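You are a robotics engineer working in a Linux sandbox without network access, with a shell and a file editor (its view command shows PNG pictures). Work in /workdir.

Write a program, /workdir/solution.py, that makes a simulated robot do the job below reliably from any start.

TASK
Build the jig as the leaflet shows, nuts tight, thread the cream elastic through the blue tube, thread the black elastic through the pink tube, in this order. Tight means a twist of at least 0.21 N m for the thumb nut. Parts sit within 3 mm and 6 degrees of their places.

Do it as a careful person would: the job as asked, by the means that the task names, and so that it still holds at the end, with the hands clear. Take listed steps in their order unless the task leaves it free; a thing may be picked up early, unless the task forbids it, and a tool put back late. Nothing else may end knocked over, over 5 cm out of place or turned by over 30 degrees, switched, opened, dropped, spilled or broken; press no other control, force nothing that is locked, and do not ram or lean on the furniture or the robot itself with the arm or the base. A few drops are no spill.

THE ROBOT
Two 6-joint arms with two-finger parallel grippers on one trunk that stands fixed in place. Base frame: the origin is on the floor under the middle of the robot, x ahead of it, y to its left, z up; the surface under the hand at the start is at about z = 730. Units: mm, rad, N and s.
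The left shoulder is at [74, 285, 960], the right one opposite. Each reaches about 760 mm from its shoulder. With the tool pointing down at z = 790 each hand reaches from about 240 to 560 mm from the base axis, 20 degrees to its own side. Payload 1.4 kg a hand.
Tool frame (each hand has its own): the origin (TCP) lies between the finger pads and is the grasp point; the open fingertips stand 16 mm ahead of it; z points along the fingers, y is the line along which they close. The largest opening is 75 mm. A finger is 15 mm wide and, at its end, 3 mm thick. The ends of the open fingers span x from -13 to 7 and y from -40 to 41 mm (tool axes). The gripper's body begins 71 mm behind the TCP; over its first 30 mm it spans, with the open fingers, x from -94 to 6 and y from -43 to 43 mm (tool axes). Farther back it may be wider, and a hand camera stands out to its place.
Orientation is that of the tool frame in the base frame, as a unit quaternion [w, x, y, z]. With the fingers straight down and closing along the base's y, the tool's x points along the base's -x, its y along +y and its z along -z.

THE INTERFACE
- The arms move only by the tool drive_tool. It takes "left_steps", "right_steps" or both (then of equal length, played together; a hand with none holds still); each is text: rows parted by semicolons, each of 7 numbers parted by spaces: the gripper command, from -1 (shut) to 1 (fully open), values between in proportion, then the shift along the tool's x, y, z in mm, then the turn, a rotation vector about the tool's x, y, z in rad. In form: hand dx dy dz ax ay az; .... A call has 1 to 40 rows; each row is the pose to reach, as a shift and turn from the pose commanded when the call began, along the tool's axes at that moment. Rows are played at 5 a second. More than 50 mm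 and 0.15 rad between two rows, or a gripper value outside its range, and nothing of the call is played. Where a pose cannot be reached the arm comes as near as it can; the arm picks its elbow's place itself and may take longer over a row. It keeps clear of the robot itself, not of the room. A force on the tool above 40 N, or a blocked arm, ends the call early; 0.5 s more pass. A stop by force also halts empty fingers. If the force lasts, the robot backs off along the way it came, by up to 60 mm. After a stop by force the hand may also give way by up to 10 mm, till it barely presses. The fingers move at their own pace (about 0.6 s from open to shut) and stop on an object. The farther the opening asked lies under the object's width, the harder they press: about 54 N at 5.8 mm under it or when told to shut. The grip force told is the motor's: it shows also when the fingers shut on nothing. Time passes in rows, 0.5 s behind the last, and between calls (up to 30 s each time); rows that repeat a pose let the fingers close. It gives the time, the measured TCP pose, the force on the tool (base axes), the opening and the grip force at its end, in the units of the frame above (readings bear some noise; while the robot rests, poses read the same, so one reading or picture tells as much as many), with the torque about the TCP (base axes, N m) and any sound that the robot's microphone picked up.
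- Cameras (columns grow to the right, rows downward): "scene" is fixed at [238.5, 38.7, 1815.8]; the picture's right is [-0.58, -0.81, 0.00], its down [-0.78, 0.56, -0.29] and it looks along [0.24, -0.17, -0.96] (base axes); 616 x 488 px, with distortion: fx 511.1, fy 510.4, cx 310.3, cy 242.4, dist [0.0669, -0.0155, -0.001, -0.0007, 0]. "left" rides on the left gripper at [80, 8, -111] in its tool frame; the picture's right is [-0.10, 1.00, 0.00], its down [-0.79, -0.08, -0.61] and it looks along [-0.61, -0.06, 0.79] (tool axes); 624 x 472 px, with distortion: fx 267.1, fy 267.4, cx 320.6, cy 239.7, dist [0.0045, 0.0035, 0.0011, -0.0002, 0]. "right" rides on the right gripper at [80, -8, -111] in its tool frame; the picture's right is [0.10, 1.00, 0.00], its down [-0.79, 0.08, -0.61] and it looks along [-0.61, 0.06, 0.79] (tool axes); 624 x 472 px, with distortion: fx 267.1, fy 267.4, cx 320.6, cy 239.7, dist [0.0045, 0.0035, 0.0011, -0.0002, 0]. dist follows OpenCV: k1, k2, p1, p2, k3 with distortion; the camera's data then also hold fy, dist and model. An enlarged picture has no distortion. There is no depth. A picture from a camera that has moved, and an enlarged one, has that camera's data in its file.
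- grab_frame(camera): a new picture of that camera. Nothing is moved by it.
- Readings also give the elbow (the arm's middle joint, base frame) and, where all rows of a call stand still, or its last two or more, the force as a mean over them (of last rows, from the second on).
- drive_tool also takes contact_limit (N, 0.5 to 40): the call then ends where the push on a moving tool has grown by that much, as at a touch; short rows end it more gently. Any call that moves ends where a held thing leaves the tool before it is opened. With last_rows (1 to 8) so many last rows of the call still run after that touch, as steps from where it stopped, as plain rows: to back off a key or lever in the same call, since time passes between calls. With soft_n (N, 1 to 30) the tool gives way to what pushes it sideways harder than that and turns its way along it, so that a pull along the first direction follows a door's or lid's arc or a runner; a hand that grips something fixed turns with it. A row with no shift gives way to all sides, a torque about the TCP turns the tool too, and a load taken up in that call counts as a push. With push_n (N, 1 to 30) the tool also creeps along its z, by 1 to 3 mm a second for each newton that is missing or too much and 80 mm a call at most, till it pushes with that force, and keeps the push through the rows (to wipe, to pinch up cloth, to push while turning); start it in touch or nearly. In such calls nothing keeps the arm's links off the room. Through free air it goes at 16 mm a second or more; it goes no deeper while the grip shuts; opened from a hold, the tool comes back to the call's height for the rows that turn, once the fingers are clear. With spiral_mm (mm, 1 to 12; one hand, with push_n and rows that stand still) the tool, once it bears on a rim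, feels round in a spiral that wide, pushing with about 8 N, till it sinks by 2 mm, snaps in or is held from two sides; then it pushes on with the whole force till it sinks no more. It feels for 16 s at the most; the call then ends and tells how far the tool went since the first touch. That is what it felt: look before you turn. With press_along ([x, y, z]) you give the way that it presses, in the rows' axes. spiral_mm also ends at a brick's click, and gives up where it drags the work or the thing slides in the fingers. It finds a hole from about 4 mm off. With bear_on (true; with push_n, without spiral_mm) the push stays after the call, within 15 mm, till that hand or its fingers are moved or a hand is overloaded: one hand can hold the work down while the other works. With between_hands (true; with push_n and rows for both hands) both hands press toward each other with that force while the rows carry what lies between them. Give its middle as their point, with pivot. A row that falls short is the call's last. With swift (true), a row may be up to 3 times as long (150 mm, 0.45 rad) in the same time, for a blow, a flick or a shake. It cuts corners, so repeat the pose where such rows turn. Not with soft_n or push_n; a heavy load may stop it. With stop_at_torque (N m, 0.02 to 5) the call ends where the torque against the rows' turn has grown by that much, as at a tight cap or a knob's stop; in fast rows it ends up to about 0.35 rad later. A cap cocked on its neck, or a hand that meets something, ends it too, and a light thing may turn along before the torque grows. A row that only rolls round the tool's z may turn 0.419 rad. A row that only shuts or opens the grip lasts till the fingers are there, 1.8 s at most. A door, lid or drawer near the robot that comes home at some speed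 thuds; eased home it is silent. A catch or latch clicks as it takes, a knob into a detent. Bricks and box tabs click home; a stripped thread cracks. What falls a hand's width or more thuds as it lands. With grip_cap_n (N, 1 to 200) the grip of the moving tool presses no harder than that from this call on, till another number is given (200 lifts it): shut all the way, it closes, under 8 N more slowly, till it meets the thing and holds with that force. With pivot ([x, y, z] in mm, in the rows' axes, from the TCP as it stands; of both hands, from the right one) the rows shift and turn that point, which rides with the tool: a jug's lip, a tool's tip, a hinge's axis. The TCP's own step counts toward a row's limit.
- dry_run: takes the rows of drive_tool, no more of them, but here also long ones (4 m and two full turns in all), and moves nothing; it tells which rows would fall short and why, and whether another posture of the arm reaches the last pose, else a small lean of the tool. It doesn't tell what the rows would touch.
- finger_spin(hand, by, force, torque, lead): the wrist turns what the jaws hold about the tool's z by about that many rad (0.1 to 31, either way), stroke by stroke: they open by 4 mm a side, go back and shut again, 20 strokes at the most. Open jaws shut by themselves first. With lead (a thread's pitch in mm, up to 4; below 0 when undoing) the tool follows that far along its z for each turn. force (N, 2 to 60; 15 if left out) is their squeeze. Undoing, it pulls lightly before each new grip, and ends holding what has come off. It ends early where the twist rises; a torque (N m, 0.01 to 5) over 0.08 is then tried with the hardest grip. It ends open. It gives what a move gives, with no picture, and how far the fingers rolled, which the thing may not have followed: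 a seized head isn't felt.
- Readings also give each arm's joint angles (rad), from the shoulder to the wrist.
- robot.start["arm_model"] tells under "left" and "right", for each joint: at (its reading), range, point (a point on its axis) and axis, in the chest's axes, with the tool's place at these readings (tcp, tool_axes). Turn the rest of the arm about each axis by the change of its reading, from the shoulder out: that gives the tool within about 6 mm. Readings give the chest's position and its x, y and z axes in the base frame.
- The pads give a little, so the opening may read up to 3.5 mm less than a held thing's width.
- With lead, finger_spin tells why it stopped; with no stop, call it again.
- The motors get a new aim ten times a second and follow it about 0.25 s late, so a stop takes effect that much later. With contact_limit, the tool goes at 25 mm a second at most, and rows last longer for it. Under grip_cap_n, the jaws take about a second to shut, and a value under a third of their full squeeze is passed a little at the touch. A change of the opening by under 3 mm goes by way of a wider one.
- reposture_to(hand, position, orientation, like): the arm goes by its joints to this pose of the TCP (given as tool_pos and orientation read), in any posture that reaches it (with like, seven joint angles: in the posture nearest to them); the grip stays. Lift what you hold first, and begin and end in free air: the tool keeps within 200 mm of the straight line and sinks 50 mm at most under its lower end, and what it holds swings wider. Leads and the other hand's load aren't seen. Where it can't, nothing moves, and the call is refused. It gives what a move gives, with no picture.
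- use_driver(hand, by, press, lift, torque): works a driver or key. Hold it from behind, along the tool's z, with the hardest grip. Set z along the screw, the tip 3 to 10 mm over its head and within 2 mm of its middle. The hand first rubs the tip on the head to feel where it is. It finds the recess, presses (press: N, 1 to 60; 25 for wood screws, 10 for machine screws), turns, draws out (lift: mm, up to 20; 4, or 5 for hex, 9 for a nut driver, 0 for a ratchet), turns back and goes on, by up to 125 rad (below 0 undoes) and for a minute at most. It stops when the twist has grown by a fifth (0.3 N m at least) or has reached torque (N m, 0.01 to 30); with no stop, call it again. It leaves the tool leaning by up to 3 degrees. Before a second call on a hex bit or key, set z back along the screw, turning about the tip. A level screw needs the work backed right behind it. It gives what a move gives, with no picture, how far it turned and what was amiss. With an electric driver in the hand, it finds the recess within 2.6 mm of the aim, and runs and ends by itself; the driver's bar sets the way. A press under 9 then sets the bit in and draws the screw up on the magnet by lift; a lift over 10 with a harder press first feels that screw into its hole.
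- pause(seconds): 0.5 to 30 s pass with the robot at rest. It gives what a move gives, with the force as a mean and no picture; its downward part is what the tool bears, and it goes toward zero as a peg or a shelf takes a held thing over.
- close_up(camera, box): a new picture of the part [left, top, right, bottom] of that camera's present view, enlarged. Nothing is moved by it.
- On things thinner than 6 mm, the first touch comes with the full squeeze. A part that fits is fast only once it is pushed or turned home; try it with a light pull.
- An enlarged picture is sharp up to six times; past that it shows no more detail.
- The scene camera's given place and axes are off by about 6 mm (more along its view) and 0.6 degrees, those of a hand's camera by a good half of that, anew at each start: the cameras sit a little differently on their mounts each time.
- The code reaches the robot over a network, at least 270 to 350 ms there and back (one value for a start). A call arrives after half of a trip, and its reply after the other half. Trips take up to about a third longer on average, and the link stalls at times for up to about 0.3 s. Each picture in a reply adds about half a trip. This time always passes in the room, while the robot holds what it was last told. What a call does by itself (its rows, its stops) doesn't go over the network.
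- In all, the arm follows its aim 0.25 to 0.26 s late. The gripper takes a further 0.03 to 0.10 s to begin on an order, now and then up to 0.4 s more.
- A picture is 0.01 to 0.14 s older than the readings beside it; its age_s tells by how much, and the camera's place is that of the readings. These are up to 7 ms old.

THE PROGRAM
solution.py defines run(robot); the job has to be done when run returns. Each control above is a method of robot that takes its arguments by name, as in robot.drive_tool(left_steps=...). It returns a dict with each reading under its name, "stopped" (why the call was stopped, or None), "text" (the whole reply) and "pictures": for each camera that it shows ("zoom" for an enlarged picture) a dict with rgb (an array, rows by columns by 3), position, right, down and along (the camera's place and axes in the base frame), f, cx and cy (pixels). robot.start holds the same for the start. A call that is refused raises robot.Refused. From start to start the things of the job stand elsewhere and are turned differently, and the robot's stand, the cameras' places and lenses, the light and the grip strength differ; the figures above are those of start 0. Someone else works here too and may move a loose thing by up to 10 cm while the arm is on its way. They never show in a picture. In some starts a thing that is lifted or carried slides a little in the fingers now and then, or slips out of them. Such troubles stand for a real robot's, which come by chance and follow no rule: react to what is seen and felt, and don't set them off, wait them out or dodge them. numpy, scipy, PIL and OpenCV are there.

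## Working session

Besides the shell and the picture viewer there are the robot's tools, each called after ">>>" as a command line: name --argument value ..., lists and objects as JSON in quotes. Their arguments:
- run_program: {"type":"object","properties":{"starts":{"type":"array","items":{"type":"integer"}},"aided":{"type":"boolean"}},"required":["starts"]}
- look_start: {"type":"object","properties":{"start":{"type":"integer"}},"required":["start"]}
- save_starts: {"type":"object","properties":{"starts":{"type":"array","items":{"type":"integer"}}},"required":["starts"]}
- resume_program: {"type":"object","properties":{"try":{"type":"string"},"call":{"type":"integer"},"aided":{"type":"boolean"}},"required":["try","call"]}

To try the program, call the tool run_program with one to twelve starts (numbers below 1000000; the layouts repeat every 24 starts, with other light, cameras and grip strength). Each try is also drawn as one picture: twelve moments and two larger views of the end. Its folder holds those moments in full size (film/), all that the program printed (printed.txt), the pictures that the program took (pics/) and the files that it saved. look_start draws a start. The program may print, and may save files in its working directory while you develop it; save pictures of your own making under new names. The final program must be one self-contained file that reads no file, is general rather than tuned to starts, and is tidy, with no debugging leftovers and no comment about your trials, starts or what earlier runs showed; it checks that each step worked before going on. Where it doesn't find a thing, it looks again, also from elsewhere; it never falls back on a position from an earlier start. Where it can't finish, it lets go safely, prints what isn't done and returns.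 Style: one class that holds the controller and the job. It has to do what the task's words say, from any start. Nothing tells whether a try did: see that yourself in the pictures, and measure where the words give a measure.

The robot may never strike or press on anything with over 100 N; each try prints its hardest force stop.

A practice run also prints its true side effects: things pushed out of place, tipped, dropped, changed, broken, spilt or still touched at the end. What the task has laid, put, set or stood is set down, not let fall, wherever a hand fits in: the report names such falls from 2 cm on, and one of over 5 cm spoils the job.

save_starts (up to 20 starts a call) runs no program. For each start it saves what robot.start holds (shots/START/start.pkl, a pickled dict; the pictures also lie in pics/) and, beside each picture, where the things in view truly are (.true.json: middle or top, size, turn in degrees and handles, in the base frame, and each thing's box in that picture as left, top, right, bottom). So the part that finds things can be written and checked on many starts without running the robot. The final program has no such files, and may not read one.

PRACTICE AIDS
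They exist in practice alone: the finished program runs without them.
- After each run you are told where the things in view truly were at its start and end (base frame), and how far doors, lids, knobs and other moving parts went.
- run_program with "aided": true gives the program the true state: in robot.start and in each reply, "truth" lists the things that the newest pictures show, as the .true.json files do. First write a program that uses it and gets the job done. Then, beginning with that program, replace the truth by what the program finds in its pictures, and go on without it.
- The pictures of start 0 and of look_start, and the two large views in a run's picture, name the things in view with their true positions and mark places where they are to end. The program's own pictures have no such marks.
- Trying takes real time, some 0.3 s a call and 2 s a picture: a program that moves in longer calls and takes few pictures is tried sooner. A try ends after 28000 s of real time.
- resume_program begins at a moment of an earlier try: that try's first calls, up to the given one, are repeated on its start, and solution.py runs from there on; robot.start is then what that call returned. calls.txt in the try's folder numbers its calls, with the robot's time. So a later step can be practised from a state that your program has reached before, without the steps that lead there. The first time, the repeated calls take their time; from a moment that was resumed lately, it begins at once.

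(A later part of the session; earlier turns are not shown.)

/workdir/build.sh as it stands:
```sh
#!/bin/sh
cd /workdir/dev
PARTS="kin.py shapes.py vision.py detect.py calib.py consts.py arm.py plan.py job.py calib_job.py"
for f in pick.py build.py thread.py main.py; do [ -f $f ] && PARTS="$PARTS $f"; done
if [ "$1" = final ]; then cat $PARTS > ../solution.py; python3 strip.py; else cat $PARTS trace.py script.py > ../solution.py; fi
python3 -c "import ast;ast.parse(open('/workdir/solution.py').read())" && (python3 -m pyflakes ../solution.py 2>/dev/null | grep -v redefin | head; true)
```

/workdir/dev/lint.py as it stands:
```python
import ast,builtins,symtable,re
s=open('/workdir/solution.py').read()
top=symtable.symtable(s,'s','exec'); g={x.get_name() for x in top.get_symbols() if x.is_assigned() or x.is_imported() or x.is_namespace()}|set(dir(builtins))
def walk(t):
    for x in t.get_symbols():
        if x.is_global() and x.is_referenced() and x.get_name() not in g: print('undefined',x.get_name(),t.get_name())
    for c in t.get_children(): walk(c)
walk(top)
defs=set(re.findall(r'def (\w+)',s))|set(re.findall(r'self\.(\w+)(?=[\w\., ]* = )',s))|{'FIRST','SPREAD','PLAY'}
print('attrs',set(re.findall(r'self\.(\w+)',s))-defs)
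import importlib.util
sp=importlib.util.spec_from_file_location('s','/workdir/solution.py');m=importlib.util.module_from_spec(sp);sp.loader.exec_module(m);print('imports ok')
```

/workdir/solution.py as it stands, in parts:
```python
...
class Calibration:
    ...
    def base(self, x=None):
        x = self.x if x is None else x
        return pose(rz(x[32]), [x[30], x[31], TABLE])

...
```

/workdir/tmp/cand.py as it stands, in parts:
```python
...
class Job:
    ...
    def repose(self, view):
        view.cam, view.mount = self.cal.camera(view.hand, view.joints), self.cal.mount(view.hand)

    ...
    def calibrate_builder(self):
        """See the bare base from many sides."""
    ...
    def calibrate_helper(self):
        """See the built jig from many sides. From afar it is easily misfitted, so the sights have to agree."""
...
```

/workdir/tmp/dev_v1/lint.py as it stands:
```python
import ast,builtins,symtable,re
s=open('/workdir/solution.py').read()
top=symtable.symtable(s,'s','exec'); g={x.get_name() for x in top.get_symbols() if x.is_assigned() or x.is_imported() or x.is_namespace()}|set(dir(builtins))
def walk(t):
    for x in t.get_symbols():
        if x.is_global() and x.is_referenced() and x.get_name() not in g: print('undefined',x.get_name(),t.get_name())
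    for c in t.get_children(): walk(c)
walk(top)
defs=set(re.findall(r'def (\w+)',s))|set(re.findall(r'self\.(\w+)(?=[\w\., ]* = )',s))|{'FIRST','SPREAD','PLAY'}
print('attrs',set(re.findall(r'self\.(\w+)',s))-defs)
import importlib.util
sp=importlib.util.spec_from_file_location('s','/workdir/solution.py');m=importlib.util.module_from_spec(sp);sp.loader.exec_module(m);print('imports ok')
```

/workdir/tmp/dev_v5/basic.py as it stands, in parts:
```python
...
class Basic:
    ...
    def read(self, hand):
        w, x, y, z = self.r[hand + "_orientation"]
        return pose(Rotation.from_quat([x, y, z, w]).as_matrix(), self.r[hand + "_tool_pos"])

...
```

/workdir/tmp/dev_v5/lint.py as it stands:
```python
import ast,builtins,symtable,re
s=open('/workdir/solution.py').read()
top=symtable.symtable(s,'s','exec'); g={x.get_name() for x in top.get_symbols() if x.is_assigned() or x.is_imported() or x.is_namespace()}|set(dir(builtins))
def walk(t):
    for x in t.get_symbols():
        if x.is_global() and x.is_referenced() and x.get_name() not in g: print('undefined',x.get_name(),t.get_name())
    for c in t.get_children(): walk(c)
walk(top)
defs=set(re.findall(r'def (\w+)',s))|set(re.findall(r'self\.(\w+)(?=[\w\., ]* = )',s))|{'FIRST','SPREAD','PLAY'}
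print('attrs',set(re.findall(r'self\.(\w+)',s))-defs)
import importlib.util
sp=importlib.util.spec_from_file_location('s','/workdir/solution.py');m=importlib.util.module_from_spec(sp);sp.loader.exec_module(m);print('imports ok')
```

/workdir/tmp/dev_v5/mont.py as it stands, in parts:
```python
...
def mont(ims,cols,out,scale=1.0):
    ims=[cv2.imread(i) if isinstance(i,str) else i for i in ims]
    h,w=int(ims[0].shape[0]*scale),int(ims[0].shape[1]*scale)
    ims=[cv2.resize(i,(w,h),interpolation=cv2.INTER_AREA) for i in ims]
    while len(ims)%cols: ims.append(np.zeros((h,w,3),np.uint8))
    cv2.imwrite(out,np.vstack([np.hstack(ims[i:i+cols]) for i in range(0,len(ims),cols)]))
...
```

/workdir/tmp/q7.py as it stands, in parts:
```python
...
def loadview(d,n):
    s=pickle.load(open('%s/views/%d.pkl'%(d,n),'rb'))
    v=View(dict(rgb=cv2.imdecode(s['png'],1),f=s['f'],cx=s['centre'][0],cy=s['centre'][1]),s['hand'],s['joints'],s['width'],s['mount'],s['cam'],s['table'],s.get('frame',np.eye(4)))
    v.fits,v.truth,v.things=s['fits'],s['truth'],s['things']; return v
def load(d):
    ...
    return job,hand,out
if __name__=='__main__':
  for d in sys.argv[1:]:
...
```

```bash
cd /workdir; sleep 200; cat tmp/q7a.txt tmp/q7b.txt
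```

```text
/051_start88 left 0.81 0.74 0.64 0.70 0.73 0.71 0.73 0.70 [1, 1, 1, 1, 1, 1, 1, 1] loo [2.  1.6 2.3 1.3 2.  1.2 1.  1.8] off [ 0.6 -0.1  0.2  0.   0.1  0.6] 15s
/051_start46 left 0.63 0.74 0.59 0.64 0.60 0.67 0.71 0.73 [1, 1, 1, 1, 1, 1, 1, 1] loo [2.3 1.5 2.4 2.2 2.7 0.9 1.9 2.5] off [ 0.5 -0.1  0.6  1.2 -0.1 -1.8] 18s
051_start117 left 0.80 0.81 0.72 0.74 0.72 0.70 0.84 0.84 [1, 1, 1, 1, 1, 1, 1, 1] loo [1.8 1.6 1.2 2.3 1.8 2.7 1.1 2. ] off [ 1.7 -0.2 -0.2 -1.4  0.8  2.5] 10s
051_start114 left 0.59 0.70 0.64 0.68 0.61 0.69 0.69 0.71 [1, 1, 1, 1, 1, 1, 1, 1] loo [2.2 1.  3.3 2.2 3.2 1.3 1.7 1.8] off [ 0.4 -0.   0.4 -0.3 -0.  -1.3] 20s
051_start186 left 0.71 0.76 0.77 0.75 0.72 0.71 0.87 0.83 [1, 1, 1, 1, 1, 1, 1, 1] loo [2.7 1.  2.4 1.6 2.9 2.3 1.2 1.1] off [ 0.1  0.1  0.3 -0.1  0.  -1.6] 14s
051_start183 right 0.84 0.74 0.77 0.69 0.74 0.87 0.71 0.68 [1, 1, 1, 1, 1, 1, 1, 1] loo [2.1 3.2 1.7 2.1 1.4 1.5 1.5 2.4] off [ 0.2 -0.4  0.2 -2.4  0.8 -0.4] 12s
051_start143 left 0.63 0.70 0.61 0.68 0.62 0.67 0.68 0.68 [1, 1, 1, 1, 1, 1, 1, 1] loo [2.2 0.6 2.5 2.9 3.4 0.9 2.  2.7] off [ 2.2 -0.1  0.5 -4.  -0.6 -0.9] 24s
040_start108 left 0.79 0.77 0.76 0.72 0.76 0.68 0.72 0.79 [1, 1, 1, 1, 1, 1, 1, 1] loo [1.4 1.2 1.7 1.9 1.1 1.8 1.  0.7] off [-0.4 -0.1 -0.2  0.6  0.6 -1.1] 11s
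040_start109 left 0.66 0.75 0.62 0.67 0.70 0.71 0.69 0.73 [1, 1, 1, 1, 1, 1, 1, 1] loo [1.4 1.2 2.5 3.4 2.9 1.9 1.8 1.3] off [-0.   0.4 -0.1  1.1 -0.  -3.8] 19s
040_start110 left 0.75 0.83 0.71 0.77 0.78 0.76 0.82 0.82 [1, 1, 1, 1, 1, 1, 1, 1] loo [2.4 1.6 1.8 2.2 1.4 1.3 1.  0.6] off [ 0.3 -0.3  0.2 -1.4 -1.7 -0.2] 8s
040_start112 left 0.80 0.72 0.71 0.74 0.74 0.77 0.73 0.71 [1, 1, 1, 1, 1, 1, 1, 1] loo [2.1 1.5 2.2 1.2 1.7 1.5 1.2 2.3] off [ 0.6 -0.1  0.4 -0.2  0.   0.8] 10s
040_start115 left 0.69 0.79 0.67 0.70 0.62 0.69 0.78 0.73 [1, 1, 1, 1, 1, 1, 1, 1] loo [2.6 1.3 3.5 2.  3.4 3.2 2.3 1.8] off [ 0.1 -0.1  0.4 -0.2  0.4 -1.6] 15s
040_start116 left 0.75 0.78 0.67 0.69 0.72 0.63 0.70 0.83 [1, 1, 1, 1, 1, 1, 1, 1] loo [0.9 0.7 1.6 1.2 1.4 2.1 1.2 1.4] off [-0.9  0.1  0.1  4.4  1.5  1.3] 16s
042_start135 right 0.70 0.76 0.70 0.67 0.70 0.80 0.70 0.66 [1, 1, 1, 1, 1, 1, 1, 1] loo [2.3 1.9 2.  1.3 1.6 1.  1.3 2.2] off [ 0.1 -0.1 -0.1 -2.3  0.7  0.2] 16s
/042_start84 left 0.77 0.70 0.69 0.72 0.68 0.68 0.76 0.75 [1, 1, 1, 1, 1, 1, 1, 1] loo [1.4 0.7 2.2 1.5 1.5 2.2 0.5 0.8] off [-0.4 -0.1 -0.1  0.7  0.6 -1.3] 15s
/042_start85 left 0.67 0.79 0.67 0.71 0.68 0.68 0.78 0.75 [1, 1, 1, 1, 1, 1, 1, 1] loo [2.1 1.3 2.4 2.1 2.6 1.1 1.3 1.3] off [-0.2  0.2  0.1  0.9 -0.2 -3.8] 22s
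/042_start86 left 0.59 0.76 0.59 0.61 0.61 0.65 0.80 0.75 [1, 1, 1, 1, 1, 1, 1, 1] loo [2.6 1.6 1.5 2.3 2.6 2.5 1.6 1.7] off [ 0.4  0.1 -0.3 -1.3 -1.9 -0.2] 20s
/042_start88 left 0.75 0.71 0.64 0.69 0.70 0.71 0.74 0.71 [1, 1, 1, 1, 1, 1, 1, 1] loo [2.  1.8 2.3 1.4 1.7 1.7 1.1 2. ] off [ 0.6 -0.1  0.3 -0.1  0.   0.6] 15s
/042_start89 left 0.76 0.74 0.62 0.67 0.66 0.66 0.71 0.78 [1, 1, 0, 1, 1, 1, 1, 1] loo [ 0.4  1.  20.8  1.7  1.7  2.9  1.2  1.4] off [-1.1  0.2 -0.1  2.8 -0.3  1.9] 23s
/042_start90 left 0.64 0.68 0.65 0.68 0.64 0.75 0.81 0.77 [1, 1, 1, 1, 1, 1, 1, 1] loo [2.5 2.  3.6 2.3 3.5 1.2 2.2 1.5] off [ 0.4 -0.   0.2 -0.3 -0.1 -1. ] 21s
/042_start91 left 0.71 0.84 0.70 0.77 0.68 0.77 0.82 0.78 [1, 1, 1, 1, 1, 1, 1, 1] loo [2.2 1.9 2.5 2.  2.7 1.6 1.9 1.9] off [ 0.1  0.2  0.2  0.1  0.2 -1.6] 12s
/042_start92 left 0.83 0.75 0.70 0.72 0.69 0.66 0.73 0.76 [1, 1, 1, 1, 1, 1, 1, 1] loo [1.  0.9 2.1 1.2 0.8 2.  1.2 0.9] off [-0.9  0.2 -0.   4.4  1.4  1.4] 13s
/042_start93 left 0.67 0.73 0.63 0.73 0.70 0.65 0.79 0.79 [1, 1, 1, 1, 1, 1, 1, 1] loo [1.  2.2 2.  1.6 1.6 2.4 1.  1.6] off [ 1.7 -0.1 -0.  -1.8  0.9  2.5] 16s
/042_start94 left 0.63 0.77 0.60 0.64 0.67 0.65 0.69 0.74 [1, 1, 1, 1, 1, 1, 1, 1] loo [2.7 3.3 2.7 1.7 2.7 1.2 0.6 1.6] off [ 0.2  0.5  0.1  1.2 -0.5 -1.9] 18s
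```

```bash
cd /workdir; pkill -f q7.py; cat > tmp/q8.py <<'E'
src=open('/workdir/tmp/q7.py').read().split("if __name__")[0]; exec(src)
d='/workdir/runs/051_start138'
job,hand,ns=load(d); it=iter(ns)
job.travel=lambda h,T,**k: print('travel',h,T[:3,3])
def look(h,pts=None,m=0):
    v=loadview(d,next(it)); job.repose(v); return v
job.look=look
job.calibrate_helper(); print(job.calibrated, np.degrees(job.cal.x[15:21]), job.cal.x[30:35], [p.T[:3,3] for p in job.parts][:2])
# builder tour on the same views, only to exercise the code
job,hand,ns=load(d); it=iter(ns[1:]); job.builder='left'; job.look=look; job.travel=lambda h,T,**k: None
job.calibrate_builder(); print(job.calibrated)
E
python3 tmp/q8.py; ./build.sh final; python3 dev/lint.py; awk 'length>120' solution.py; cmp solution.py tmp/cand.py; cp solution.py tmp/final_v5.py; wc -l solution.py; grep -n "say(\|DEV\|truth\|open(" solution.py
```

```text
travel left [358.5 -90.1 917.9]
travel left [ 234.2 -153.7  942.6]
travel left [ 266.3 -133.   904.3]
travel left [308.8 -54.8 880.2]
travel left [428.6 -46.  884.4]
travel left [ 262.5   17.3 1004.2]
travel left [263.2 142.9 941.9]
travel left [325.1  85.2 905.9]
{'right': True, 'left': True} [-0.   0.1  0.4 -0.1 -0.3 -1.4] [ 371.4 -198.3   -1.3   -2.5    0.9] [array([ 327.7, -208.8,  788. ]), array([ 415.2, -187.9,  788. ])]
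{'right': True, 'left': True}
attrs set()
imports ok
2943 solution.py
```

>>> run_program --starts '[210,234,209,207,144,145,146,147,148,149,150,151]'

```text
start 210: the program ran to its end; ended at 1340 s after 586 calls; force stops 0; side effects: none; picture: runs/052_start210/film.png
truly, at the start (base frame, mm): jig base middle [554.0, -183.0, 782.0], turned -134.0 degrees; bunched blue tube middle [332.0, -557.0, 754.0], turned -31.0 degrees; guide pipe middle [523.0, -543.0, 774.0], turned -159.0 degrees; clamp bar middle [361.0, -129.0, 736.0], turned -55.0 degrees; bunched pink tube middle [414.0, -472.0, 754.0], turned 160.0 degrees; guide pipe middle [387.0, -398.0, 774.0], turned -140.0 degrees; clamp bar middle [671.0, -389.0, 736.0], turned 12.0 degrees; thumb nut middle [422.0, -632.0, 738.0], turned -127.0 degrees; thumb nut middle [421.0, -347.0, 738.0], turned -170.0 degrees; cream elastic middle [449.0, 241.0, 727.0]; blue tube top [332.0, -557.0, 754.0], turned -31.0 degrees; black elastic middle [445.0, 203.0, 732.0]; pink tube top [414.0, -472.0, 754.0], turned 160.0 degrees; bodkin middle [395.0, 115.0, 739.0], turned -105.0 degrees; bodkin middle [462.0, 77.0, 742.0], turned -74.0 degrees
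truly, at the end (base frame, mm): jig base middle [371.0, -187.0, 782.0], turned -75.0 degrees; bunched blue tube middle [329.0, -200.0, 788.0], turned 15.0 degrees; guide pipe middle [415.0, -177.0, 787.0], turned 15.0 degrees; clamp bar middle [379.0, -221.0, 805.0], turned -74.0 degrees; bunched pink tube middle [415.0, -177.0, 787.0], turned 15.0 degrees; guide pipe middle [328.0, -200.0, 787.0], turned -165.0 degrees; clamp bar middle [363.0, -155.0, 805.0], turned 105.0 degrees; thumb nut middle [362.0, -154.0, 819.0], turned 30.0 degrees; thumb nut middle [380.0, -221.0, 819.0], turned -15.0 degrees; cream elastic middle [332.0, -194.0, 764.0]; blue tube top [329.0, -200.0, 788.0], turned 15.0 degrees; black elastic middle [415.0, -171.0, 764.0]; pink tube top [415.0, -177.0, 787.0], turned 15.0 degrees; bodkin middle [377.0, -365.0, 743.0], turned -75.0 degrees; bodkin middle [461.0, -343.0, 744.0], turned -75.0 degrees
the clamp bar slipped out of the fingers
the clamp bar slipped out of the fingers
The jig is built and threaded.

start 234: the program ran to its end; ended at 1292 s after 545 calls; force stops 0; side effects: none; picture: runs/052_start234/film.png
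truly, at the start (base frame, mm): jig base middle [554.0, -183.0, 782.0], turned -134.0 degrees; bunched blue tube middle [332.0, -557.0, 754.0], turned -31.0 degrees; guide pipe middle [522.0, -543.0, 774.0], turned -159.0 degrees; clamp bar middle [361.0, -129.0, 736.0], turned -55.0 degrees; bunched pink tube middle [413.0, -473.0, 754.0], turned 160.0 degrees; guide pipe middle [387.0, -398.0, 774.0], turned -140.0 degrees; clamp bar middle [671.0, -389.0, 736.0], turned 12.0 degrees; thumb nut middle [422.0, -632.0, 738.0], turned -127.0 degrees; thumb nut middle [421.0, -347.0, 738.0], turned -170.0 degrees; cream elastic middle [450.0, 242.0, 726.0]; blue tube top [332.0, -557.0, 754.0], turned -31.0 degrees; black elastic middle [445.0, 204.0, 732.0]; pink tube top [413.0, -473.0, 754.0], turned 160.0 degrees; bodkin middle [397.0, 118.0, 739.0], turned -106.0 degrees; bodkin middle [462.0, 77.0, 742.0], turned -74.0 degrees
truly, at the end (base frame, mm): jig base middle [369.0, -192.0, 782.0], turned -76.0 degrees; bunched blue tube middle [326.0, -204.0, 788.0], turned -166.0 degrees; guide pipe middle [412.0, -181.0, 787.0], turned -166.0 degrees; clamp bar middle [377.0, -225.0, 805.0], turned -76.0 degrees; bunched pink tube middle [413.0, -183.0, 788.0], turned 14.0 degrees; guide pipe middle [325.0, -203.0, 787.0], turned -166.0 degrees; clamp bar middle [360.0, -160.0, 805.0], turned 105.0 degrees; thumb nut middle [360.0, -158.0, 819.0], turned 21.0 degrees; thumb nut middle [377.0, -225.0, 819.0], turned -5.0 degrees; cream elastic middle [329.0, -199.0, 764.0]; blue tube top [326.0, -204.0, 788.0], turned -166.0 degrees; black elastic middle [411.0, -176.0, 764.0]; pink tube top [413.0, -183.0, 788.0], turned 14.0 degrees; bodkin middle [371.0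, -370.0, 740.0], turned -76.0 degrees; bodkin middle [458.0, -348.0, 745.0], turned -75.0 degrees
The jig is built and threaded.

start 209: the program ran to its end; ended at 1287 s after 537 calls; force stops 0; side effects: none; picture: runs/052_start209/film.png
truly, at the start (base frame, mm): jig base middle [554.0, -179.0, 782.0], turned 72.0 degrees; bunched blue tube middle [311.0, -397.0, 754.0], turned -144.0 degrees; guide pipe middle [498.0, -468.0, 774.0], turned 85.0 degrees; clamp bar middle [535.0, -391.0, 736.0], turned -103.0 degrees; bunched pink tube middle [403.0, -195.0, 754.0], turned 129.0 degrees; guide pipe middle [481.0, -545.0, 774.0], turned -130.0 degrees; clamp bar middle [494.0, -623.0, 736.0], turned -59.0 degrees; thumb nut middle [429.0, -400.0, 738.0], turned -43.0 degrees; thumb nut middle [546.0, -307.0, 738.0], turned -86.0 degrees; cream elastic middle [405.0, 293.0, 727.0]; blue tube top [311.0, -397.0, 754.0], turned -144.0 degrees; black elastic middle [628.0, 241.0, 732.0]; pink tube top [403.0, -195.0, 754.0], turned 129.0 degrees; bodkin middle [427.0, 158.0, 740.0], turned -73.0 degrees; bodkin middle [582.0, 110.0, 732.0], turned -100.0 degrees
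truly, at the end (base frame, mm): jig base middle [413.0, -165.0, 782.0], turned 95.0 degrees; bunched blue tube middle [457.0, -159.0, 787.0], turned -175.0 degrees; guide pipe middle [458.0, -161.0, 787.0], turned 5.0 degrees; clamp bar middle [410.0, -131.0, 805.0], turned -85.0 degrees; bunched pink tube middle [368.0, -167.0, 787.0], turned -175.0 degrees; guide pipe middle [368.0, -169.0, 787.0], turned -175.0 degrees; clamp bar middle [416.0, -199.0, 805.0], turned -84.0 degrees; thumb nut middle [410.0, -130.0, 819.0], turned 132.0 degrees; thumb nut middle [416.0, -199.0, 819.0], turned 16.0 degrees; cream elastic middle [461.0, -157.0, 764.0]; blue tube top [457.0, -159.0, 787.0], turned -175.0 degrees; black elastic middle [372.0, -167.0, 763.0]; pink tube top [368.0, -167.0, 787.0], turned -175.0 degrees; bodkin middle [386.0, -337.0, 732.0], turned -85.0 degrees; bodkin middle [478.0, -332.0, 741.0], turned -84.0 degrees
The jig is built and threaded.

start 207: the program ran to its end; ended at 1415 s after 598 calls; force stops 0; side effects: none; picture: runs/052_start207/film.png
truly, at the start (base frame, mm): jig base middle [493.0, 392.0, 782.0], turned -24.0 degrees; bunched blue tube middle [521.0, 223.0, 754.0], turned -97.0 degrees; guide pipe middle [679.0, 132.0, 774.0], turned -159.0 degrees; clamp bar middle [771.0, 339.0, 736.0], turned -151.0 degrees; bunched pink tube middle [435.0, 153.0, 754.0], turned -162.0 degrees; guide pipe middle [513.0, -20.0, 774.0], turned 16.0 degrees; clamp bar middle [590.0, 137.0, 736.0], turned -52.0 degrees; thumb nut middle [352.0, 325.0, 738.0], turned -25.0 degrees; thumb nut middle [658.0, -15.0, 738.0], turned -92.0 degrees; blue tube top [521.0, 223.0, 754.0], turned -97.0 degrees; black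 elastic middle [176.0, 556.0, 732.0]; pink tube top [435.0, 153.0, 754.0], turned -162.0 degrees; kettle switch middle [308.0, -503.0, 898.0], turned to 0.0 degrees (shut 0.0, open 14.0); kettle middle [394.0, -554.0, 974.0], turned -135.0 degrees; kettle base middle [416.0, -532.0, 871.0], turned -135.0 degrees; bodkin middle [186.0, 428.0, 743.0], turned -42.0 degrees
truly, at the end (base frame, mm): jig base middle [419.0, 280.0, 782.0], turned -64.0 degrees; bunched blue tube middle [379.0, 259.0, 788.0], turned 26.0 degrees; guide pipe middle [459.0, 299.0, 787.0], turned -154.0 degrees; clamp bar middle [404.0, 310.0, 805.0], turned -64.0 degrees; bunched pink tube middle [460.0, 298.0, 787.0], turned -154.0 degrees; guide pipe middle [379.0, 259.0, 787.0], turned -154.0 degrees; clamp bar middle [433.0, 248.0, 805.0], turned -64.0 degrees; thumb nut middle [434.0, 249.0, 819.0], turned -159.0 degrees; thumb nut middle [403.0, 311.0, 819.0], turned 91.0 degrees; cream elastic middle [380.0, 260.0, 762.0]; blue tube top [379.0, 259.0, 788.0], turned 26.0 degrees; black elastic middle [455.0, 298.0, 763.0]; pink tube top [460.0, 298.0, 787.0], turned -154.0 degrees; kettle middle [394.0, -554.0, 974.0], turned -135.0 degrees; kettle base middle [416.0, -532.0, 871.0], turned -135.0 degrees; bodkin middle [451.0, 104.0, 732.0], turned -64.0 degrees
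truly, parts that move: kettle switch turns from 0 (shut) to 14 (open) degrees: 0 at the start, 0 to 0 on the way, 0 at the end
The jig is built and threaded.

start 144: the program ran to its end; ended at 1468 s after 651 calls; force stops 0; side effects: none; picture: runs/052_start144/film.png
truly, at the start (base frame, mm): jig base middle [534.0, -174.0, 782.0], turned -151.0 degrees; bunched blue tube middle [587.0, -451.0, 754.0], turned -43.0 degrees; guide pipe middle [247.0, -346.0, 774.0], turned -130.0 degrees; clamp bar middle [340.0, -414.0, 736.0], turned -99.0 degrees; bunched pink tube middle [327.0, -129.0, 754.0], turned -94.0 degrees; guide pipe middle [534.0, -318.0, 774.0], turned -155.0 degrees; clamp bar middle [311.0, -485.0, 736.0], turned 121.0 degrees; thumb nut middle [442.0, -593.0, 738.0], turned -88.0 degrees; thumb nut middle [408.0, -327.0, 738.0], turned 112.0 degrees; cream elastic middle [367.0, 186.0, 732.0]; blue tube top [587.0, -451.0, 754.0], turned -43.0 degrees; black elastic middle [459.0, 275.0, 731.0]; pink tube top [327.0, -129.0, 754.0], turned -94.0 degrees; bodkin middle [303.0, 64.0, 732.0], turned -108.0 degrees; bodkin middle [461.0, 136.0, 732.0], turned -80.0 degrees
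truly, at the end (base frame, mm): jig base middle [475.0, -122.0, 782.0], turned 95.0 degrees; bunched blue tube middle [519.0, -119.0, 788.0], turned 5.0 degrees; guide pipe middle [430.0, -126.0, 787.0], turned 5.0 degrees; clamp bar middle [471.0, -88.0, 805.0], turned -85.0 degrees; bunched pink tube middle [430.0, -125.0, 788.0], turned -174.0 degrees; guide pipe middle [520.0, -117.0, 787.0], turned -175.0 degrees; clamp bar middle [477.0, -157.0, 805.0], turned 95.0 degrees; thumb nut middle [478.0, -157.0, 819.0], turned 56.0 degrees; thumb nut middle [472.0, -88.0, 819.0], turned -91.0 degrees; cream elastic middle [520.0, -114.0, 764.0]; blue tube top [519.0, -119.0, 788.0], turned 5.0 degrees; black elastic middle [434.0, -120.0, 764.0]; pink tube top [430.0, -125.0, 788.0], turned -174.0 degrees; bodkin middle [451.0, -296.0, 745.0], turned -85.0 degrees; bodkin middle [540.0, -291.0, 744.0], turned -85.0 degrees
the guide pipe slipped out of the fingers
The jig is built and threaded.

start 145: the program ran to its end; ended at 1391 s after 595 calls; force stops 0; side effects: none; picture: runs/052_start145/film.png
truly, at the start (base frame, mm): jig base middle [516.0, -152.0, 782.0], turned 83.0 degrees; bunched blue tube middle [399.0, -437.0, 754.0], turned 166.0 degrees; guide pipe middle [517.0, -313.0, 774.0], turned 157.0 degrees; clamp bar middle [705.0, -375.0, 736.0], turned -150.0 degrees; bunched pink tube middle [432.0, -343.0, 754.0], turned -30.0 degrees; guide pipe middle [417.0, -574.0, 774.0], turned -44.0 degrees; clamp bar middle [594.0, -488.0, 736.0], turned -68.0 degrees; thumb nut middle [682.0, -133.0, 738.0], turned 172.0 degrees; thumb nut middle [608.0, -302.0, 738.0], turned 50.0 degrees; cream elastic middle [421.0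, 253.0, 732.0]; blue tube top [399.0, -437.0, 754.0], turned 166.0 degrees; black elastic middle [600.0, 189.0, 732.0]; pink tube top [432.0, -343.0, 754.0], turned -30.0 degrees; bodkin middle [410.0, 115.0, 732.0], turned -85.0 degrees; kettle base middle [-82.0, -720.0, 871.0], turned 180.0 degrees; kettle switch middle [-138.0, -623.0, 898.0], turned to 0.0 degrees (shut 0.0, open 14.0)
truly, at the end (base frame, mm): jig base middle [430.0, -121.0, 782.0], turned 95.0 degrees; bunched blue tube middle [475.0, -115.0, 788.0], turned 5.0 degrees; guide pipe middle [474.0, -115.0, 787.0], turned -175.0 degrees; clamp bar middle [432.0, -156.0, 805.0], turned -84.0 degrees; bunched pink tube middle [385.0, -124.0, 787.0], turned 5.0 degrees; guide pipe middle [385.0, -123.0, 787.0], turned 5.0 degrees; clamp bar middle [426.0, -87.0, 805.0], turned -84.0 degrees; thumb nut middle [433.0, -155.0, 819.0], turned 49.0 degrees; thumb nut middle [427.0, -86.0, 819.0], turned 179.0 degrees; cream elastic middle [478.0, -110.0, 764.0]; blue tube top [475.0, -115.0, 788.0], turned 5.0 degrees; black elastic middle [390.0, -120.0, 764.0]; pink tube top [385.0, -124.0, 787.0], turned 5.0 degrees; bodkin middle [405.0, -296.0, 740.0], turned -85.0 degrees; bodkin middle [495.0, -288.0, 743.0], turned -85.0 degrees
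truly, parts that move: kettle switch turns from 0 (shut) to 14 (open) degrees: 0 at the start, 0 to 0 on the way, 0 at the end
The jig is built and threaded.

start 146: the program ran to its end; ended at 1406 s after 599 calls; force stops 0; side effects: none; picture: runs/052_start146/film.png
truly, at the start (base frame, mm): jig base middle [571.0, -138.0, 782.0], turned 11.0 degrees; bunched blue tube middle [548.0, -446.0, 754.0], turned -93.0 degrees; guide pipe middle [348.0, -274.0, 774.0], turned 97.0 degrees; clamp bar middle [386.0, -441.0, 736.0], turned -171.0 degrees; bunched pink tube middle [555.0, -328.0, 754.0], turned 9.0 degrees; guide pipe middle [470.0, -403.0, 774.0], turned 106.0 degrees; clamp bar middle [442.0, -289.0, 736.0], turned 127.0 degrees; thumb nut middle [323.0, -65.0, 738.0], turned 99.0 degrees; thumb nut middle [371.0, -594.0, 738.0], turned 152.0 degrees; cream elastic middle [427.0, 233.0, 730.0]; blue tube top [548.0, -446.0, 754.0], turned -93.0 degrees; black elastic middle [484.0, 213.0, 732.0]; pink tube top [555.0, -328.0, 754.0], turned 9.0 degrees; bodkin middle [372.0, 106.0, 732.0], turned -104.0 degrees; bodkin middle [474.0, 75.0, 743.0], turned -85.0 degrees; kettle lid middle [-136.0, -770.0, 1075.0], turned to -0.0 degrees (shut 0.0, open 82.0)
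truly, at the end (base frame, mm): jig base middle [456.0, -165.0, 782.0], turned 96.0 degrees; bunched blue tube middle [501.0, -159.0, 787.0], turned -174.0 degrees; guide pipe middle [500.0, -159.0, 787.0], turned -174.0 degrees; clamp bar middle [459.0, -200.0, 805.0], turned -83.0 degrees; bunched pink tube middle [411.0, -168.0, 787.0], turned 6.0 degrees; guide pipe middle [411.0, -169.0, 787.0], turned -174.0 degrees; clamp bar middle [452.0, -132.0, 805.0], turned 96.0 degrees; thumb nut middle [452.0, -131.0, 819.0], turned -143.0 degrees; thumb nut middle [460.0, -199.0, 819.0], turned -46.0 degrees; cream elastic middle [502.0, -156.0, 764.0]; blue tube top [501.0, -159.0, 787.0], turned -174.0 degrees; black elastic middle [416.0, -164.0, 764.0]; pink tube top [411.0, -168.0, 787.0], turned 6.0 degrees; bodkin middle [435.0, -339.0, 741.0], turned -84.0 degrees; bodkin middle [523.0, -331.0, 741.0], turned -84.0 degrees
truly, parts that move: kettle lid turns from 0 (shut) to 82 (open) degrees: -0 at the start, -0 to -0 on the way, -0 at the end
The jig is built and threaded.

start 147: the program ran to its end; ended at 1379 s after 572 calls; force stops 0; side effects: none; picture: runs/052_start147/film.png
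truly, at the start (base frame, mm): jig base middle [548.0, -140.0, 782.0], turned -90.0 degrees; bunched blue tube middle [362.0, -124.0, 754.0], turned -165.0 degrees; guide pipe middle [664.0, -516.0, 774.0], turned -163.0 degrees; clamp bar middle [538.0, -296.0, 736.0], turned -80.0 degrees; bunched pink tube middle [374.0, -339.0, 754.0], turned 128.0 degrees; guide pipe middle [342.0, -444.0, 774.0], turned 17.0 degrees; clamp bar middle [379.0, -566.0, 736.0], turned -37.0 degrees; thumb nut middle [683.0, -263.0, 738.0], turned -35.0 degrees; thumb nut middle [350.0, -261.0, 738.0], turned 105.0 degrees; cream elastic middle [431.0, 220.0, 732.0]; blue tube top [362.0, -124.0, 754.0], turned -165.0 degrees; black elastic middle [536.0, 233.0, 732.0]; pink tube top [374.0, -339.0, 754.0], turned 128.0 degrees; bodkin middle [395.0, 86.0, 732.0], turned -95.0 degrees; bodkin middle [590.0, 106.0, 732.0], turned -57.0 degrees
truly, at the end (base frame, mm): jig base middle [440.0, -133.0, 782.0], turned 98.0 degrees; bunched blue tube middle [484.0, -125.0, 788.0], turned -172.0 degrees; guide pipe middle [395.0, -137.0, 787.0], turned -172.0 degrees; clamp bar middle [444.0, -167.0, 805.0], turned -81.0 degrees; bunched pink tube middle [394.0, -139.0, 788.0], turned -172.0 degrees; guide pipe middle [484.0, -125.0, 787.0], turned 8.0 degrees; clamp bar middle [434.0, -99.0, 805.0], turned 99.0 degrees; thumb nut middle [444.0, -167.0, 819.0], turned 64.0 degrees; thumb nut middle [435.0, -98.0, 819.0], turned -50.0 degrees; cream elastic middle [487.0, -120.0, 764.0]; blue tube top [484.0, -125.0, 788.0], turned -172.0 degrees; black elastic middle [399.0, -134.0, 764.0]; pink tube top [394.0, -139.0, 788.0], turned -172.0 degrees; bodkin middle [424.0, -310.0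, 743.0], turned -82.0 degrees; bodkin middle [514.0, -297.0, 746.0], turned -81.0 degrees
The jig is built and threaded.

start 148: the program ran to its end; ended at 1450 s after 612 calls; force stops 0; side effects: none; picture: runs/052_start148/film.png
truly, at the start (base frame, mm): jig base middle [542.0, -175.0, 782.0], turned -105.0 degrees; bunched blue tube middle [299.0, -341.0, 754.0], turned -57.0 degrees; guide pipe middle [446.0, -338.0, 774.0], turned -127.0 degrees; clamp bar middle [277.0, -170.0, 736.0], turned 169.0 degrees; bunched pink tube middle [352.0, -594.0, 754.0], turned -79.0 degrees; guide pipe middle [272.0, -268.0, 774.0], turned -5.0 degrees; clamp bar middle [565.0, -412.0, 736.0], turned 90.0 degrees; thumb nut middle [710.0, -283.0, 738.0], turned 94.0 degrees; thumb nut middle [377.0, -87.0, 738.0], turned 161.0 degrees; cream elastic middle [347.0, 293.0, 726.0]; blue tube top [299.0, -341.0, 754.0], turned -57.0 degrees; black elastic middle [518.0, 236.0, 732.0]; pink tube top [352.0, -594.0, 754.0], turned -79.0 degrees; bodkin middle [334.0, 158.0, 740.0], turned -87.0 degrees; bodkin middle [491.0, 99.0, 732.0], turned -92.0 degrees
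truly, at the end (base frame, mm): jig base middle [406.0, -125.0, 782.0], turned 98.0 degrees; bunched blue tube middle [450.0, -118.0, 788.0], turned -172.0 degrees; guide pipe middle [361.0, -130.0, 787.0], turned 8.0 degrees; clamp bar middle [401.0, -91.0, 805.0], turned 99.0 degrees; bunched pink tube middle [362.0, -130.0, 788.0], turned 8.0 degrees; guide pipe middle [450.0, -117.0, 787.0], turned -172.0 degrees; clamp bar middle [411.0, -160.0, 805.0], turned 99.0 degrees; thumb nut middle [411.0, -159.0, 819.0], turned -149.0 degrees; thumb nut middle [401.0, -91.0, 819.0], turned 13.0 degrees; cream elastic middle [452.0, -116.0, 762.0]; blue tube top [450.0, -118.0, 788.0], turned -172.0 degrees; black elastic middle [366.0, -130.0, 763.0]; pink tube top [362.0, -130.0, 788.0], turned 8.0 degrees; bodkin middle [390.0, -298.0, 732.0], turned -82.0 degrees; bodkin middle [476.0, -285.0, 732.0], turned -82.0 degrees
The jig is built and threaded.

start 149: the program ran to its end; ended at 1175 s after 492 calls; force stops 0; side effects: none; picture: runs/052_start149/film.png
truly, at the start (base frame, mm): jig base middle [427.0, -220.0, 782.0], turned -75.0 degrees; bunched blue tube middle [574.0, -617.0, 754.0], turned -112.0 degrees; guide pipe middle [694.0, -333.0, 774.0], turned 129.0 degrees; clamp bar middle [398.0, -519.0, 736.0], turned -58.0 degrees; bunched pink tube middle [692.0, -494.0, 754.0], turned 137.0 degrees; guide pipe middle [469.0, -359.0, 774.0], turned 56.0 degrees; clamp bar middle [272.0, -274.0, 736.0], turned -1.0 degrees; thumb nut middle [309.0, -404.0, 738.0], turned -157.0 degrees; thumb nut middle [365.0, -403.0, 738.0], turned 163.0 degrees; cream elastic middle [385.0, 185.0, 732.0]; blue tube top [574.0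, -617.0, 754.0], turned -112.0 degrees; black elastic middle [514.0, 168.0, 732.0]; pink tube top [692.0, -494.0, 754.0], turned 137.0 degrees; bodkin middle [367.0, 47.0, 732.0], turned -87.0 degrees; bodkin middle [501.0, 30.0, 732.0], turned -88.0 degrees
truly, at the end (base frame, mm): jig base middle [427.0, -220.0, 782.0], turned -75.0 degrees; bunched blue tube middle [383.0, -234.0, 788.0], turned 15.0 degrees; guide pipe middle [471.0, -209.0, 787.0], turned -165.0 degrees; clamp bar middle [417.0, -188.0, 805.0], turned -75.0 degrees; bunched pink tube middle [471.0, -210.0, 787.0], turned -165.0 degrees; guide pipe middle [384.0, -232.0, 787.0], turned 15.0 degrees; clamp bar middle [435.0, -254.0, 805.0], turned -74.0 degrees; thumb nut middle [436.0, -253.0, 819.0], turned 40.0 degrees; thumb nut middle [418.0, -187.0, 819.0], turned -27.0 degrees; cream elastic middle [386.0, -227.0, 763.0]; blue tube top [383.0, -234.0, 788.0], turned 15.0 degrees; black elastic middle [474.0, -205.0, 763.0]; pink tube top [471.0, -210.0, 787.0], turned -165.0 degrees; bodkin middle [429.0, -396.0, 741.0], turned -74.0 degrees; bodkin middle [515.0, -362.0, 732.0], turned -74.0 degrees
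The jig is built and threaded.

start 150: the program ran to its end; ended at 1330 s after 556 calls; force stops 0; side effects: none; picture: runs/052_start150/film.png
truly, at the start (base frame, mm): jig base middle [513.0, -216.0, 782.0], turned -84.0 degrees; bunched blue tube middle [448.0, -480.0, 754.0], turned 27.0 degrees; guide pipe middle [393.0, -257.0, 774.0], turned -134.0 degrees; clamp bar middle [507.0, -582.0, 736.0], turned -43.0 degrees; bunched pink tube middle [662.0, -80.0, 754.0], turned -106.0 degrees; guide pipe middle [384.0, -570.0, 774.0], turned -111.0 degrees; clamp bar middle [651.0, -371.0, 736.0], turned 164.0 degrees; thumb nut middle [427.0, -332.0, 738.0], turned -29.0 degrees; thumb nut middle [650.0, -265.0, 738.0], turned -32.0 degrees; cream elastic middle [576.0, 260.0, 663.0]; blue tube top [448.0, -480.0, 754.0], turned 27.0 degrees; black elastic middle [547.0, 167.0, 733.0]; pink tube top [662.0, -80.0, 754.0], turned -106.0 degrees; bodkin middle [529.0, 30.0, 744.0], turned -88.0 degrees; bodkin middle [566.0, 134.0, 735.0], turned -93.0 degrees; kettle base middle [-82.0, -770.0, 871.0], turned 180.0 degrees
truly, at the end (base frame, mm): jig base middle [395.0, -219.0, 782.0], turned -82.0 degrees; bunched blue tube middle [351.0, -227.0, 788.0], turned 8.0 degrees; guide pipe middle [350.0, -226.0, 787.0], turned 8.0 degrees; clamp bar middle [398.0, -254.0, 805.0], turned 97.0 degrees; bunched pink tube middle [439.0, -214.0, 787.0], turned -172.0 degrees; guide pipe middle [439.0, -214.0, 787.0], turned 8.0 degrees; clamp bar middle [389.0, -186.0, 805.0], turned 98.0 degrees; thumb nut middle [399.0, -253.0, 819.0], turned -167.0 degrees; thumb nut middle [390.0, -185.0, 819.0], turned -167.0 degrees;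 cream elastic middle [355.0, -221.0, 763.0]; blue tube top [351.0, -227.0, 788.0], turned 8.0 degrees; black elastic middle [444.0, -207.0, 764.0]; pink tube top [439.0, -214.0, 787.0], turned -172.0 degrees; bodkin middle [376.0, -395.0, 740.0], turned -83.0 degrees; bodkin middle [463.0, -382.0, 743.0], turned -83.0 degrees
the clamp bar slipped out of the fingers
The jig is built and threaded.

start 151: the program ran to its end; ended at 1500 s after 641 calls; force stops 0; side effects: none; picture: runs/052_start151/film.png
truly, at the start (base frame, mm): jig base middle [510.0, -168.0, 782.0], turned -173.0 degrees; bunched blue tube middle [330.0, -195.0, 754.0], turned -97.0 degrees; guide pipe middle [292.0, -472.0, 774.0], turned -46.0 degrees; clamp bar middle [642.0, -302.0, 736.0], turned 159.0 degrees; bunched pink tube middle [626.0, -422.0, 754.0], turned 118.0 degrees; guide pipe middle [579.0, -303.0, 774.0], turned -127.0 degrees; clamp bar middle [353.0, -554.0, 736.0], turned 73.0 degrees; thumb nut middle [451.0, -420.0, 738.0], turned -67.0 degrees; thumb nut middle [697.0, -421.0, 738.0], turned 165.0 degrees; cream elastic middle [397.0, 180.0, 732.0]; blue tube top [330.0, -195.0, 754.0], turned -97.0 degrees; black elastic middle [595.0, 190.0, 732.0]; pink tube top [626.0, -422.0, 754.0], turned 118.0 degrees; bodkin middle [347.0, 51.0, 732.0], turned -101.0 degrees; bodkin middle [532.0, 67.0, 732.0], turned -108.0 degrees
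truly, at the end (base frame, mm): jig base middle [440.0, -147.0, 782.0], turned 98.0 degrees; bunched blue tube middle [484.0, -139.0, 788.0], turned -172.0 degrees; guide pipe middle [395.0, -151.0, 787.0], turned 8.0 degrees; clamp bar middle [445.0, -180.0, 805.0], turned 99.0 degrees; bunched pink tube middle [395.0, -151.0, 788.0], turned 8.0 degrees; guide pipe middle [484.0, -138.0, 787.0], turned -172.0 degrees; clamp bar middle [436.0, -112.0, 805.0], turned 98.0 degrees; thumb nut middle [435.0, -113.0, 819.0], turned 95.0 degrees; thumb nut middle [445.0, -181.0, 819.0], turned 71.0 degrees; cream elastic middle [487.0, -133.0, 765.0]; blue tube top [484.0, -139.0, 788.0], turned -172.0 degrees; black elastic middle [401.0, -145.0, 764.0]; pink tube top [395.0, -151.0, 788.0], turned 8.0 degrees; bodkin middle [425.0, -321.0, 747.0], turned -81.0 degrees; bodkin middle [509.0, -309.0, 741.0], turned -82.0 degrees
the blue tube didn't go into its trough
The jig is built and threaded.
```

```bash
cd /workdir
cat > tmp/chk52.py <<'E'
import numpy as np
# base(x,y,yaw), blue(x,y,yaw), pink, pipes, bars(x,y,yaw), nuts(x,y), cream, black
D={
210:((371,-187,-75),(329,-200,15),(415,-177,15),[(415,-177,15),(328,-200,-165)],[(379,-221,-74),(363,-155,105)],[(362,-154),(380,-221)],(332,-194),(415,-171)),
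234:((369,-192,-76),(326,-204,-166),(413,-183,14),[(412,-181,-166),(325,-203,-166)],[(377,-225,-76),(360,-160,105)],[(360,-158),(377,-225)],(329,-199),(411,-176)),
209:((413,-165,95),(457,-159,-175),(368,-167,-175),[(458,-161,5),(368,-169,-175)],[(410,-131,-85),(416,-199,-84)],[(410,-130),(416,-199)],(461,-157),(372,-167)),
207:((419,280,-64),(379,259,26),(460,298,-154),[(459,299,-154),(379,259,-154)],[(404,310,-64),(433,248,-64)],[(434,249),(403,311)],(380,260),(455,298)),
144:((475,-122,95),(519,-119,5),(430,-125,-174),[(430,-126,5),(520,-117,-175)],[(471,-88,-85),(477,-157,95)],[(478,-157),(472,-88)],(520,-114),(434,-120)),
145:((430,-121,95),(475,-115,5),(385,-124,5),[(474,-115,-175),(385,-123,5)],[(432,-156,-84),(426,-87,-84)],[(433,-155),(427,-86)],(478,-110),(390,-120)),
146:((456,-165,96),(501,-159,-174),(411,-168,6),[(500,-159,-174),(411,-169,-174)],[(459,-200,-83),(452,-132,96)],[(452,-131),(460,-199)],(502,-156),(416,-164)),
147:((440,-133,98),(484,-125,-172),(394,-139,-172),[(395,-137,-172),(484,-125,8)],[(444,-167,-81),(434,-99,99)],[(444,-167),(435,-98)],(487,-120),(399,-134)),
148:((406,-125,98),(450,-118,-172),(362,-130,8),[(361,-130,8),(450,-117,-172)],[(401,-91,99),(411,-160,99)],[(411,-159),(401,-91)],(452,-116),(366,-130)),
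149:((427,-220,-75),(383,-234,15),(471,-210,-165),[(471,-209,-165),(384,-232,15)],[(417,-188,-75),(435,-254,-74)],[(436,-253),(418,-187)],(386,-227),(474,-205)),
150:((395,-219,-82),(351,-227,8),(439,-214,-172),[(350,-226,8),(439,-214,8)],[(398,-254,97),(389,-186,98)],[(399,-253),(390,-185)],(355,-221),(444,-207)),
151:((440,-147,98),(484,-139,-172),(395,-151,8),[(395,-151,8),(484,-138,-172)],[(445,-180,99),(436,-112,98)],[(435,-113),(445,-181)],(487,-133),(401,-145)),
}
for s,(b,blue,pink,pipes,bars,nuts,cream,black) in D.items():
    a=np.radians(b[2]); R=np.array([[np.cos(a),np.sin(a)],[-np.sin(a),np.cos(a)]]); loc=lambda p:R@(np.array(p[:2])-b[:2])
    ang=lambda p,o:abs((p[2]-b[2]-o+90)%180-90)
    e=[np.linalg.norm(loc(blue)-[0,-45]),np.linalg.norm(loc(pink)-[0,45])]+[np.linalg.norm(np.abs(loc(p))-[0,45]) for p in pipes]+[np.linalg.norm(np.abs(loc(p))-[34.5,0]) for p in bars+nuts]
    t=[ang(p,90) for p in [blue,pink]+pipes]+[ang(p,0) for p in bars]
    print(s,'max mm %.1f'%max(e),np.round(e,1),'max deg',max(t),'cream',np.round(loc(cream)),'black',np.round(loc(black)))
E
python3 tmp/chk52.py; cmp solution.py tmp/final_v5.py && cmp solution.py runs/052_start210/solution.py && echo same
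python3 - <<'E'
import sys,glob,cv2
sys.path.insert(0,'/workdir/dev'); from mont import mont
ims=[]
for s in (210,234,209,207,144,145,146,147,148,149,150,151):
    f=sorted(glob.glob('/workdir/runs/052_start%d/pics/*.png'%s))[-1]; im=cv2.imread(f); cv2.putText(im,str(s),(6,30),0,1,(255,255,255),2); ims.append(im)
mont(ims,4,'/workdir/tmp/m.png',0.62)
E
```

```text
210 max mm 2.0 [2.  1.7 1.7 1.4 1.1 1.6 0.3 0.7] max deg 1 cream [ -3. -39.] black [-4. 47.]
234 max mm 1.9 [1.3 1.9 0.7 0.4 0.6 1.6 0.8 0.6] max deg 1 cream [ -3. -41.] black [-5. 45.]
209 max mm 2.2 [2.2 1.9 0.2 0.2 0.4 0.4 0.6 0.4] max deg 1 cream [  4. -49.] black [ 2. 41.]
207 max mm 1.8 [1.3 1.8 0.9 1.3 1.  1.5 0.1 0.9] max deg 0 cream [  1. -44.] black [-0. 40.]
144 max mm 1.2 [1.2 0.9 0.2 1.1 1.1 1.2 0.6 0.4] max deg 1 cream [  4. -46.] black [ 6. 41.]
145 max mm 2.2 [2.1 0.9 2.2 1.9 1.2 1.1 0.4 0.6] max deg 1 cream [  7. -49.] black [ 4. 40.]
146 max mm 1.7 [1.3 1.7 1.5 0.7 0.9 1.4 0.5 0.5] max deg 1 cream [  4. -47.] black [ 5. 40.]
147 max mm 2.3 [1.8 1.5 2.3 1.8 0.8 1.2 0.8 0.9] max deg 1 cream [  6. -48.] black [ 5. 41.]
148 max mm 1.8 [0.9 1.4 1.3 1.8 0.3 0.9 0.3 0.3] max deg 1 cream [  3. -47.] black [ 1. 40.]
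149 max mm 2.4 [2.4 1.7 0.8 0.6 1.7 1.1 0.3 0.3] max deg 1 cream [ -4. -41.] black [-2. 49.]
150 max mm 2.0 [1.8 1.4 0.9 1.4 2.  1.7 0.8 0.3] max deg 1 cream [ -4. -40.] black [-5. 50.]
151 max mm 2.8 [1.8 2.3 2.3 2.8 1.2 1.2 0.3 0.3] max deg 1 cream [  7. -48.] black [ 7. 38.]
same
```

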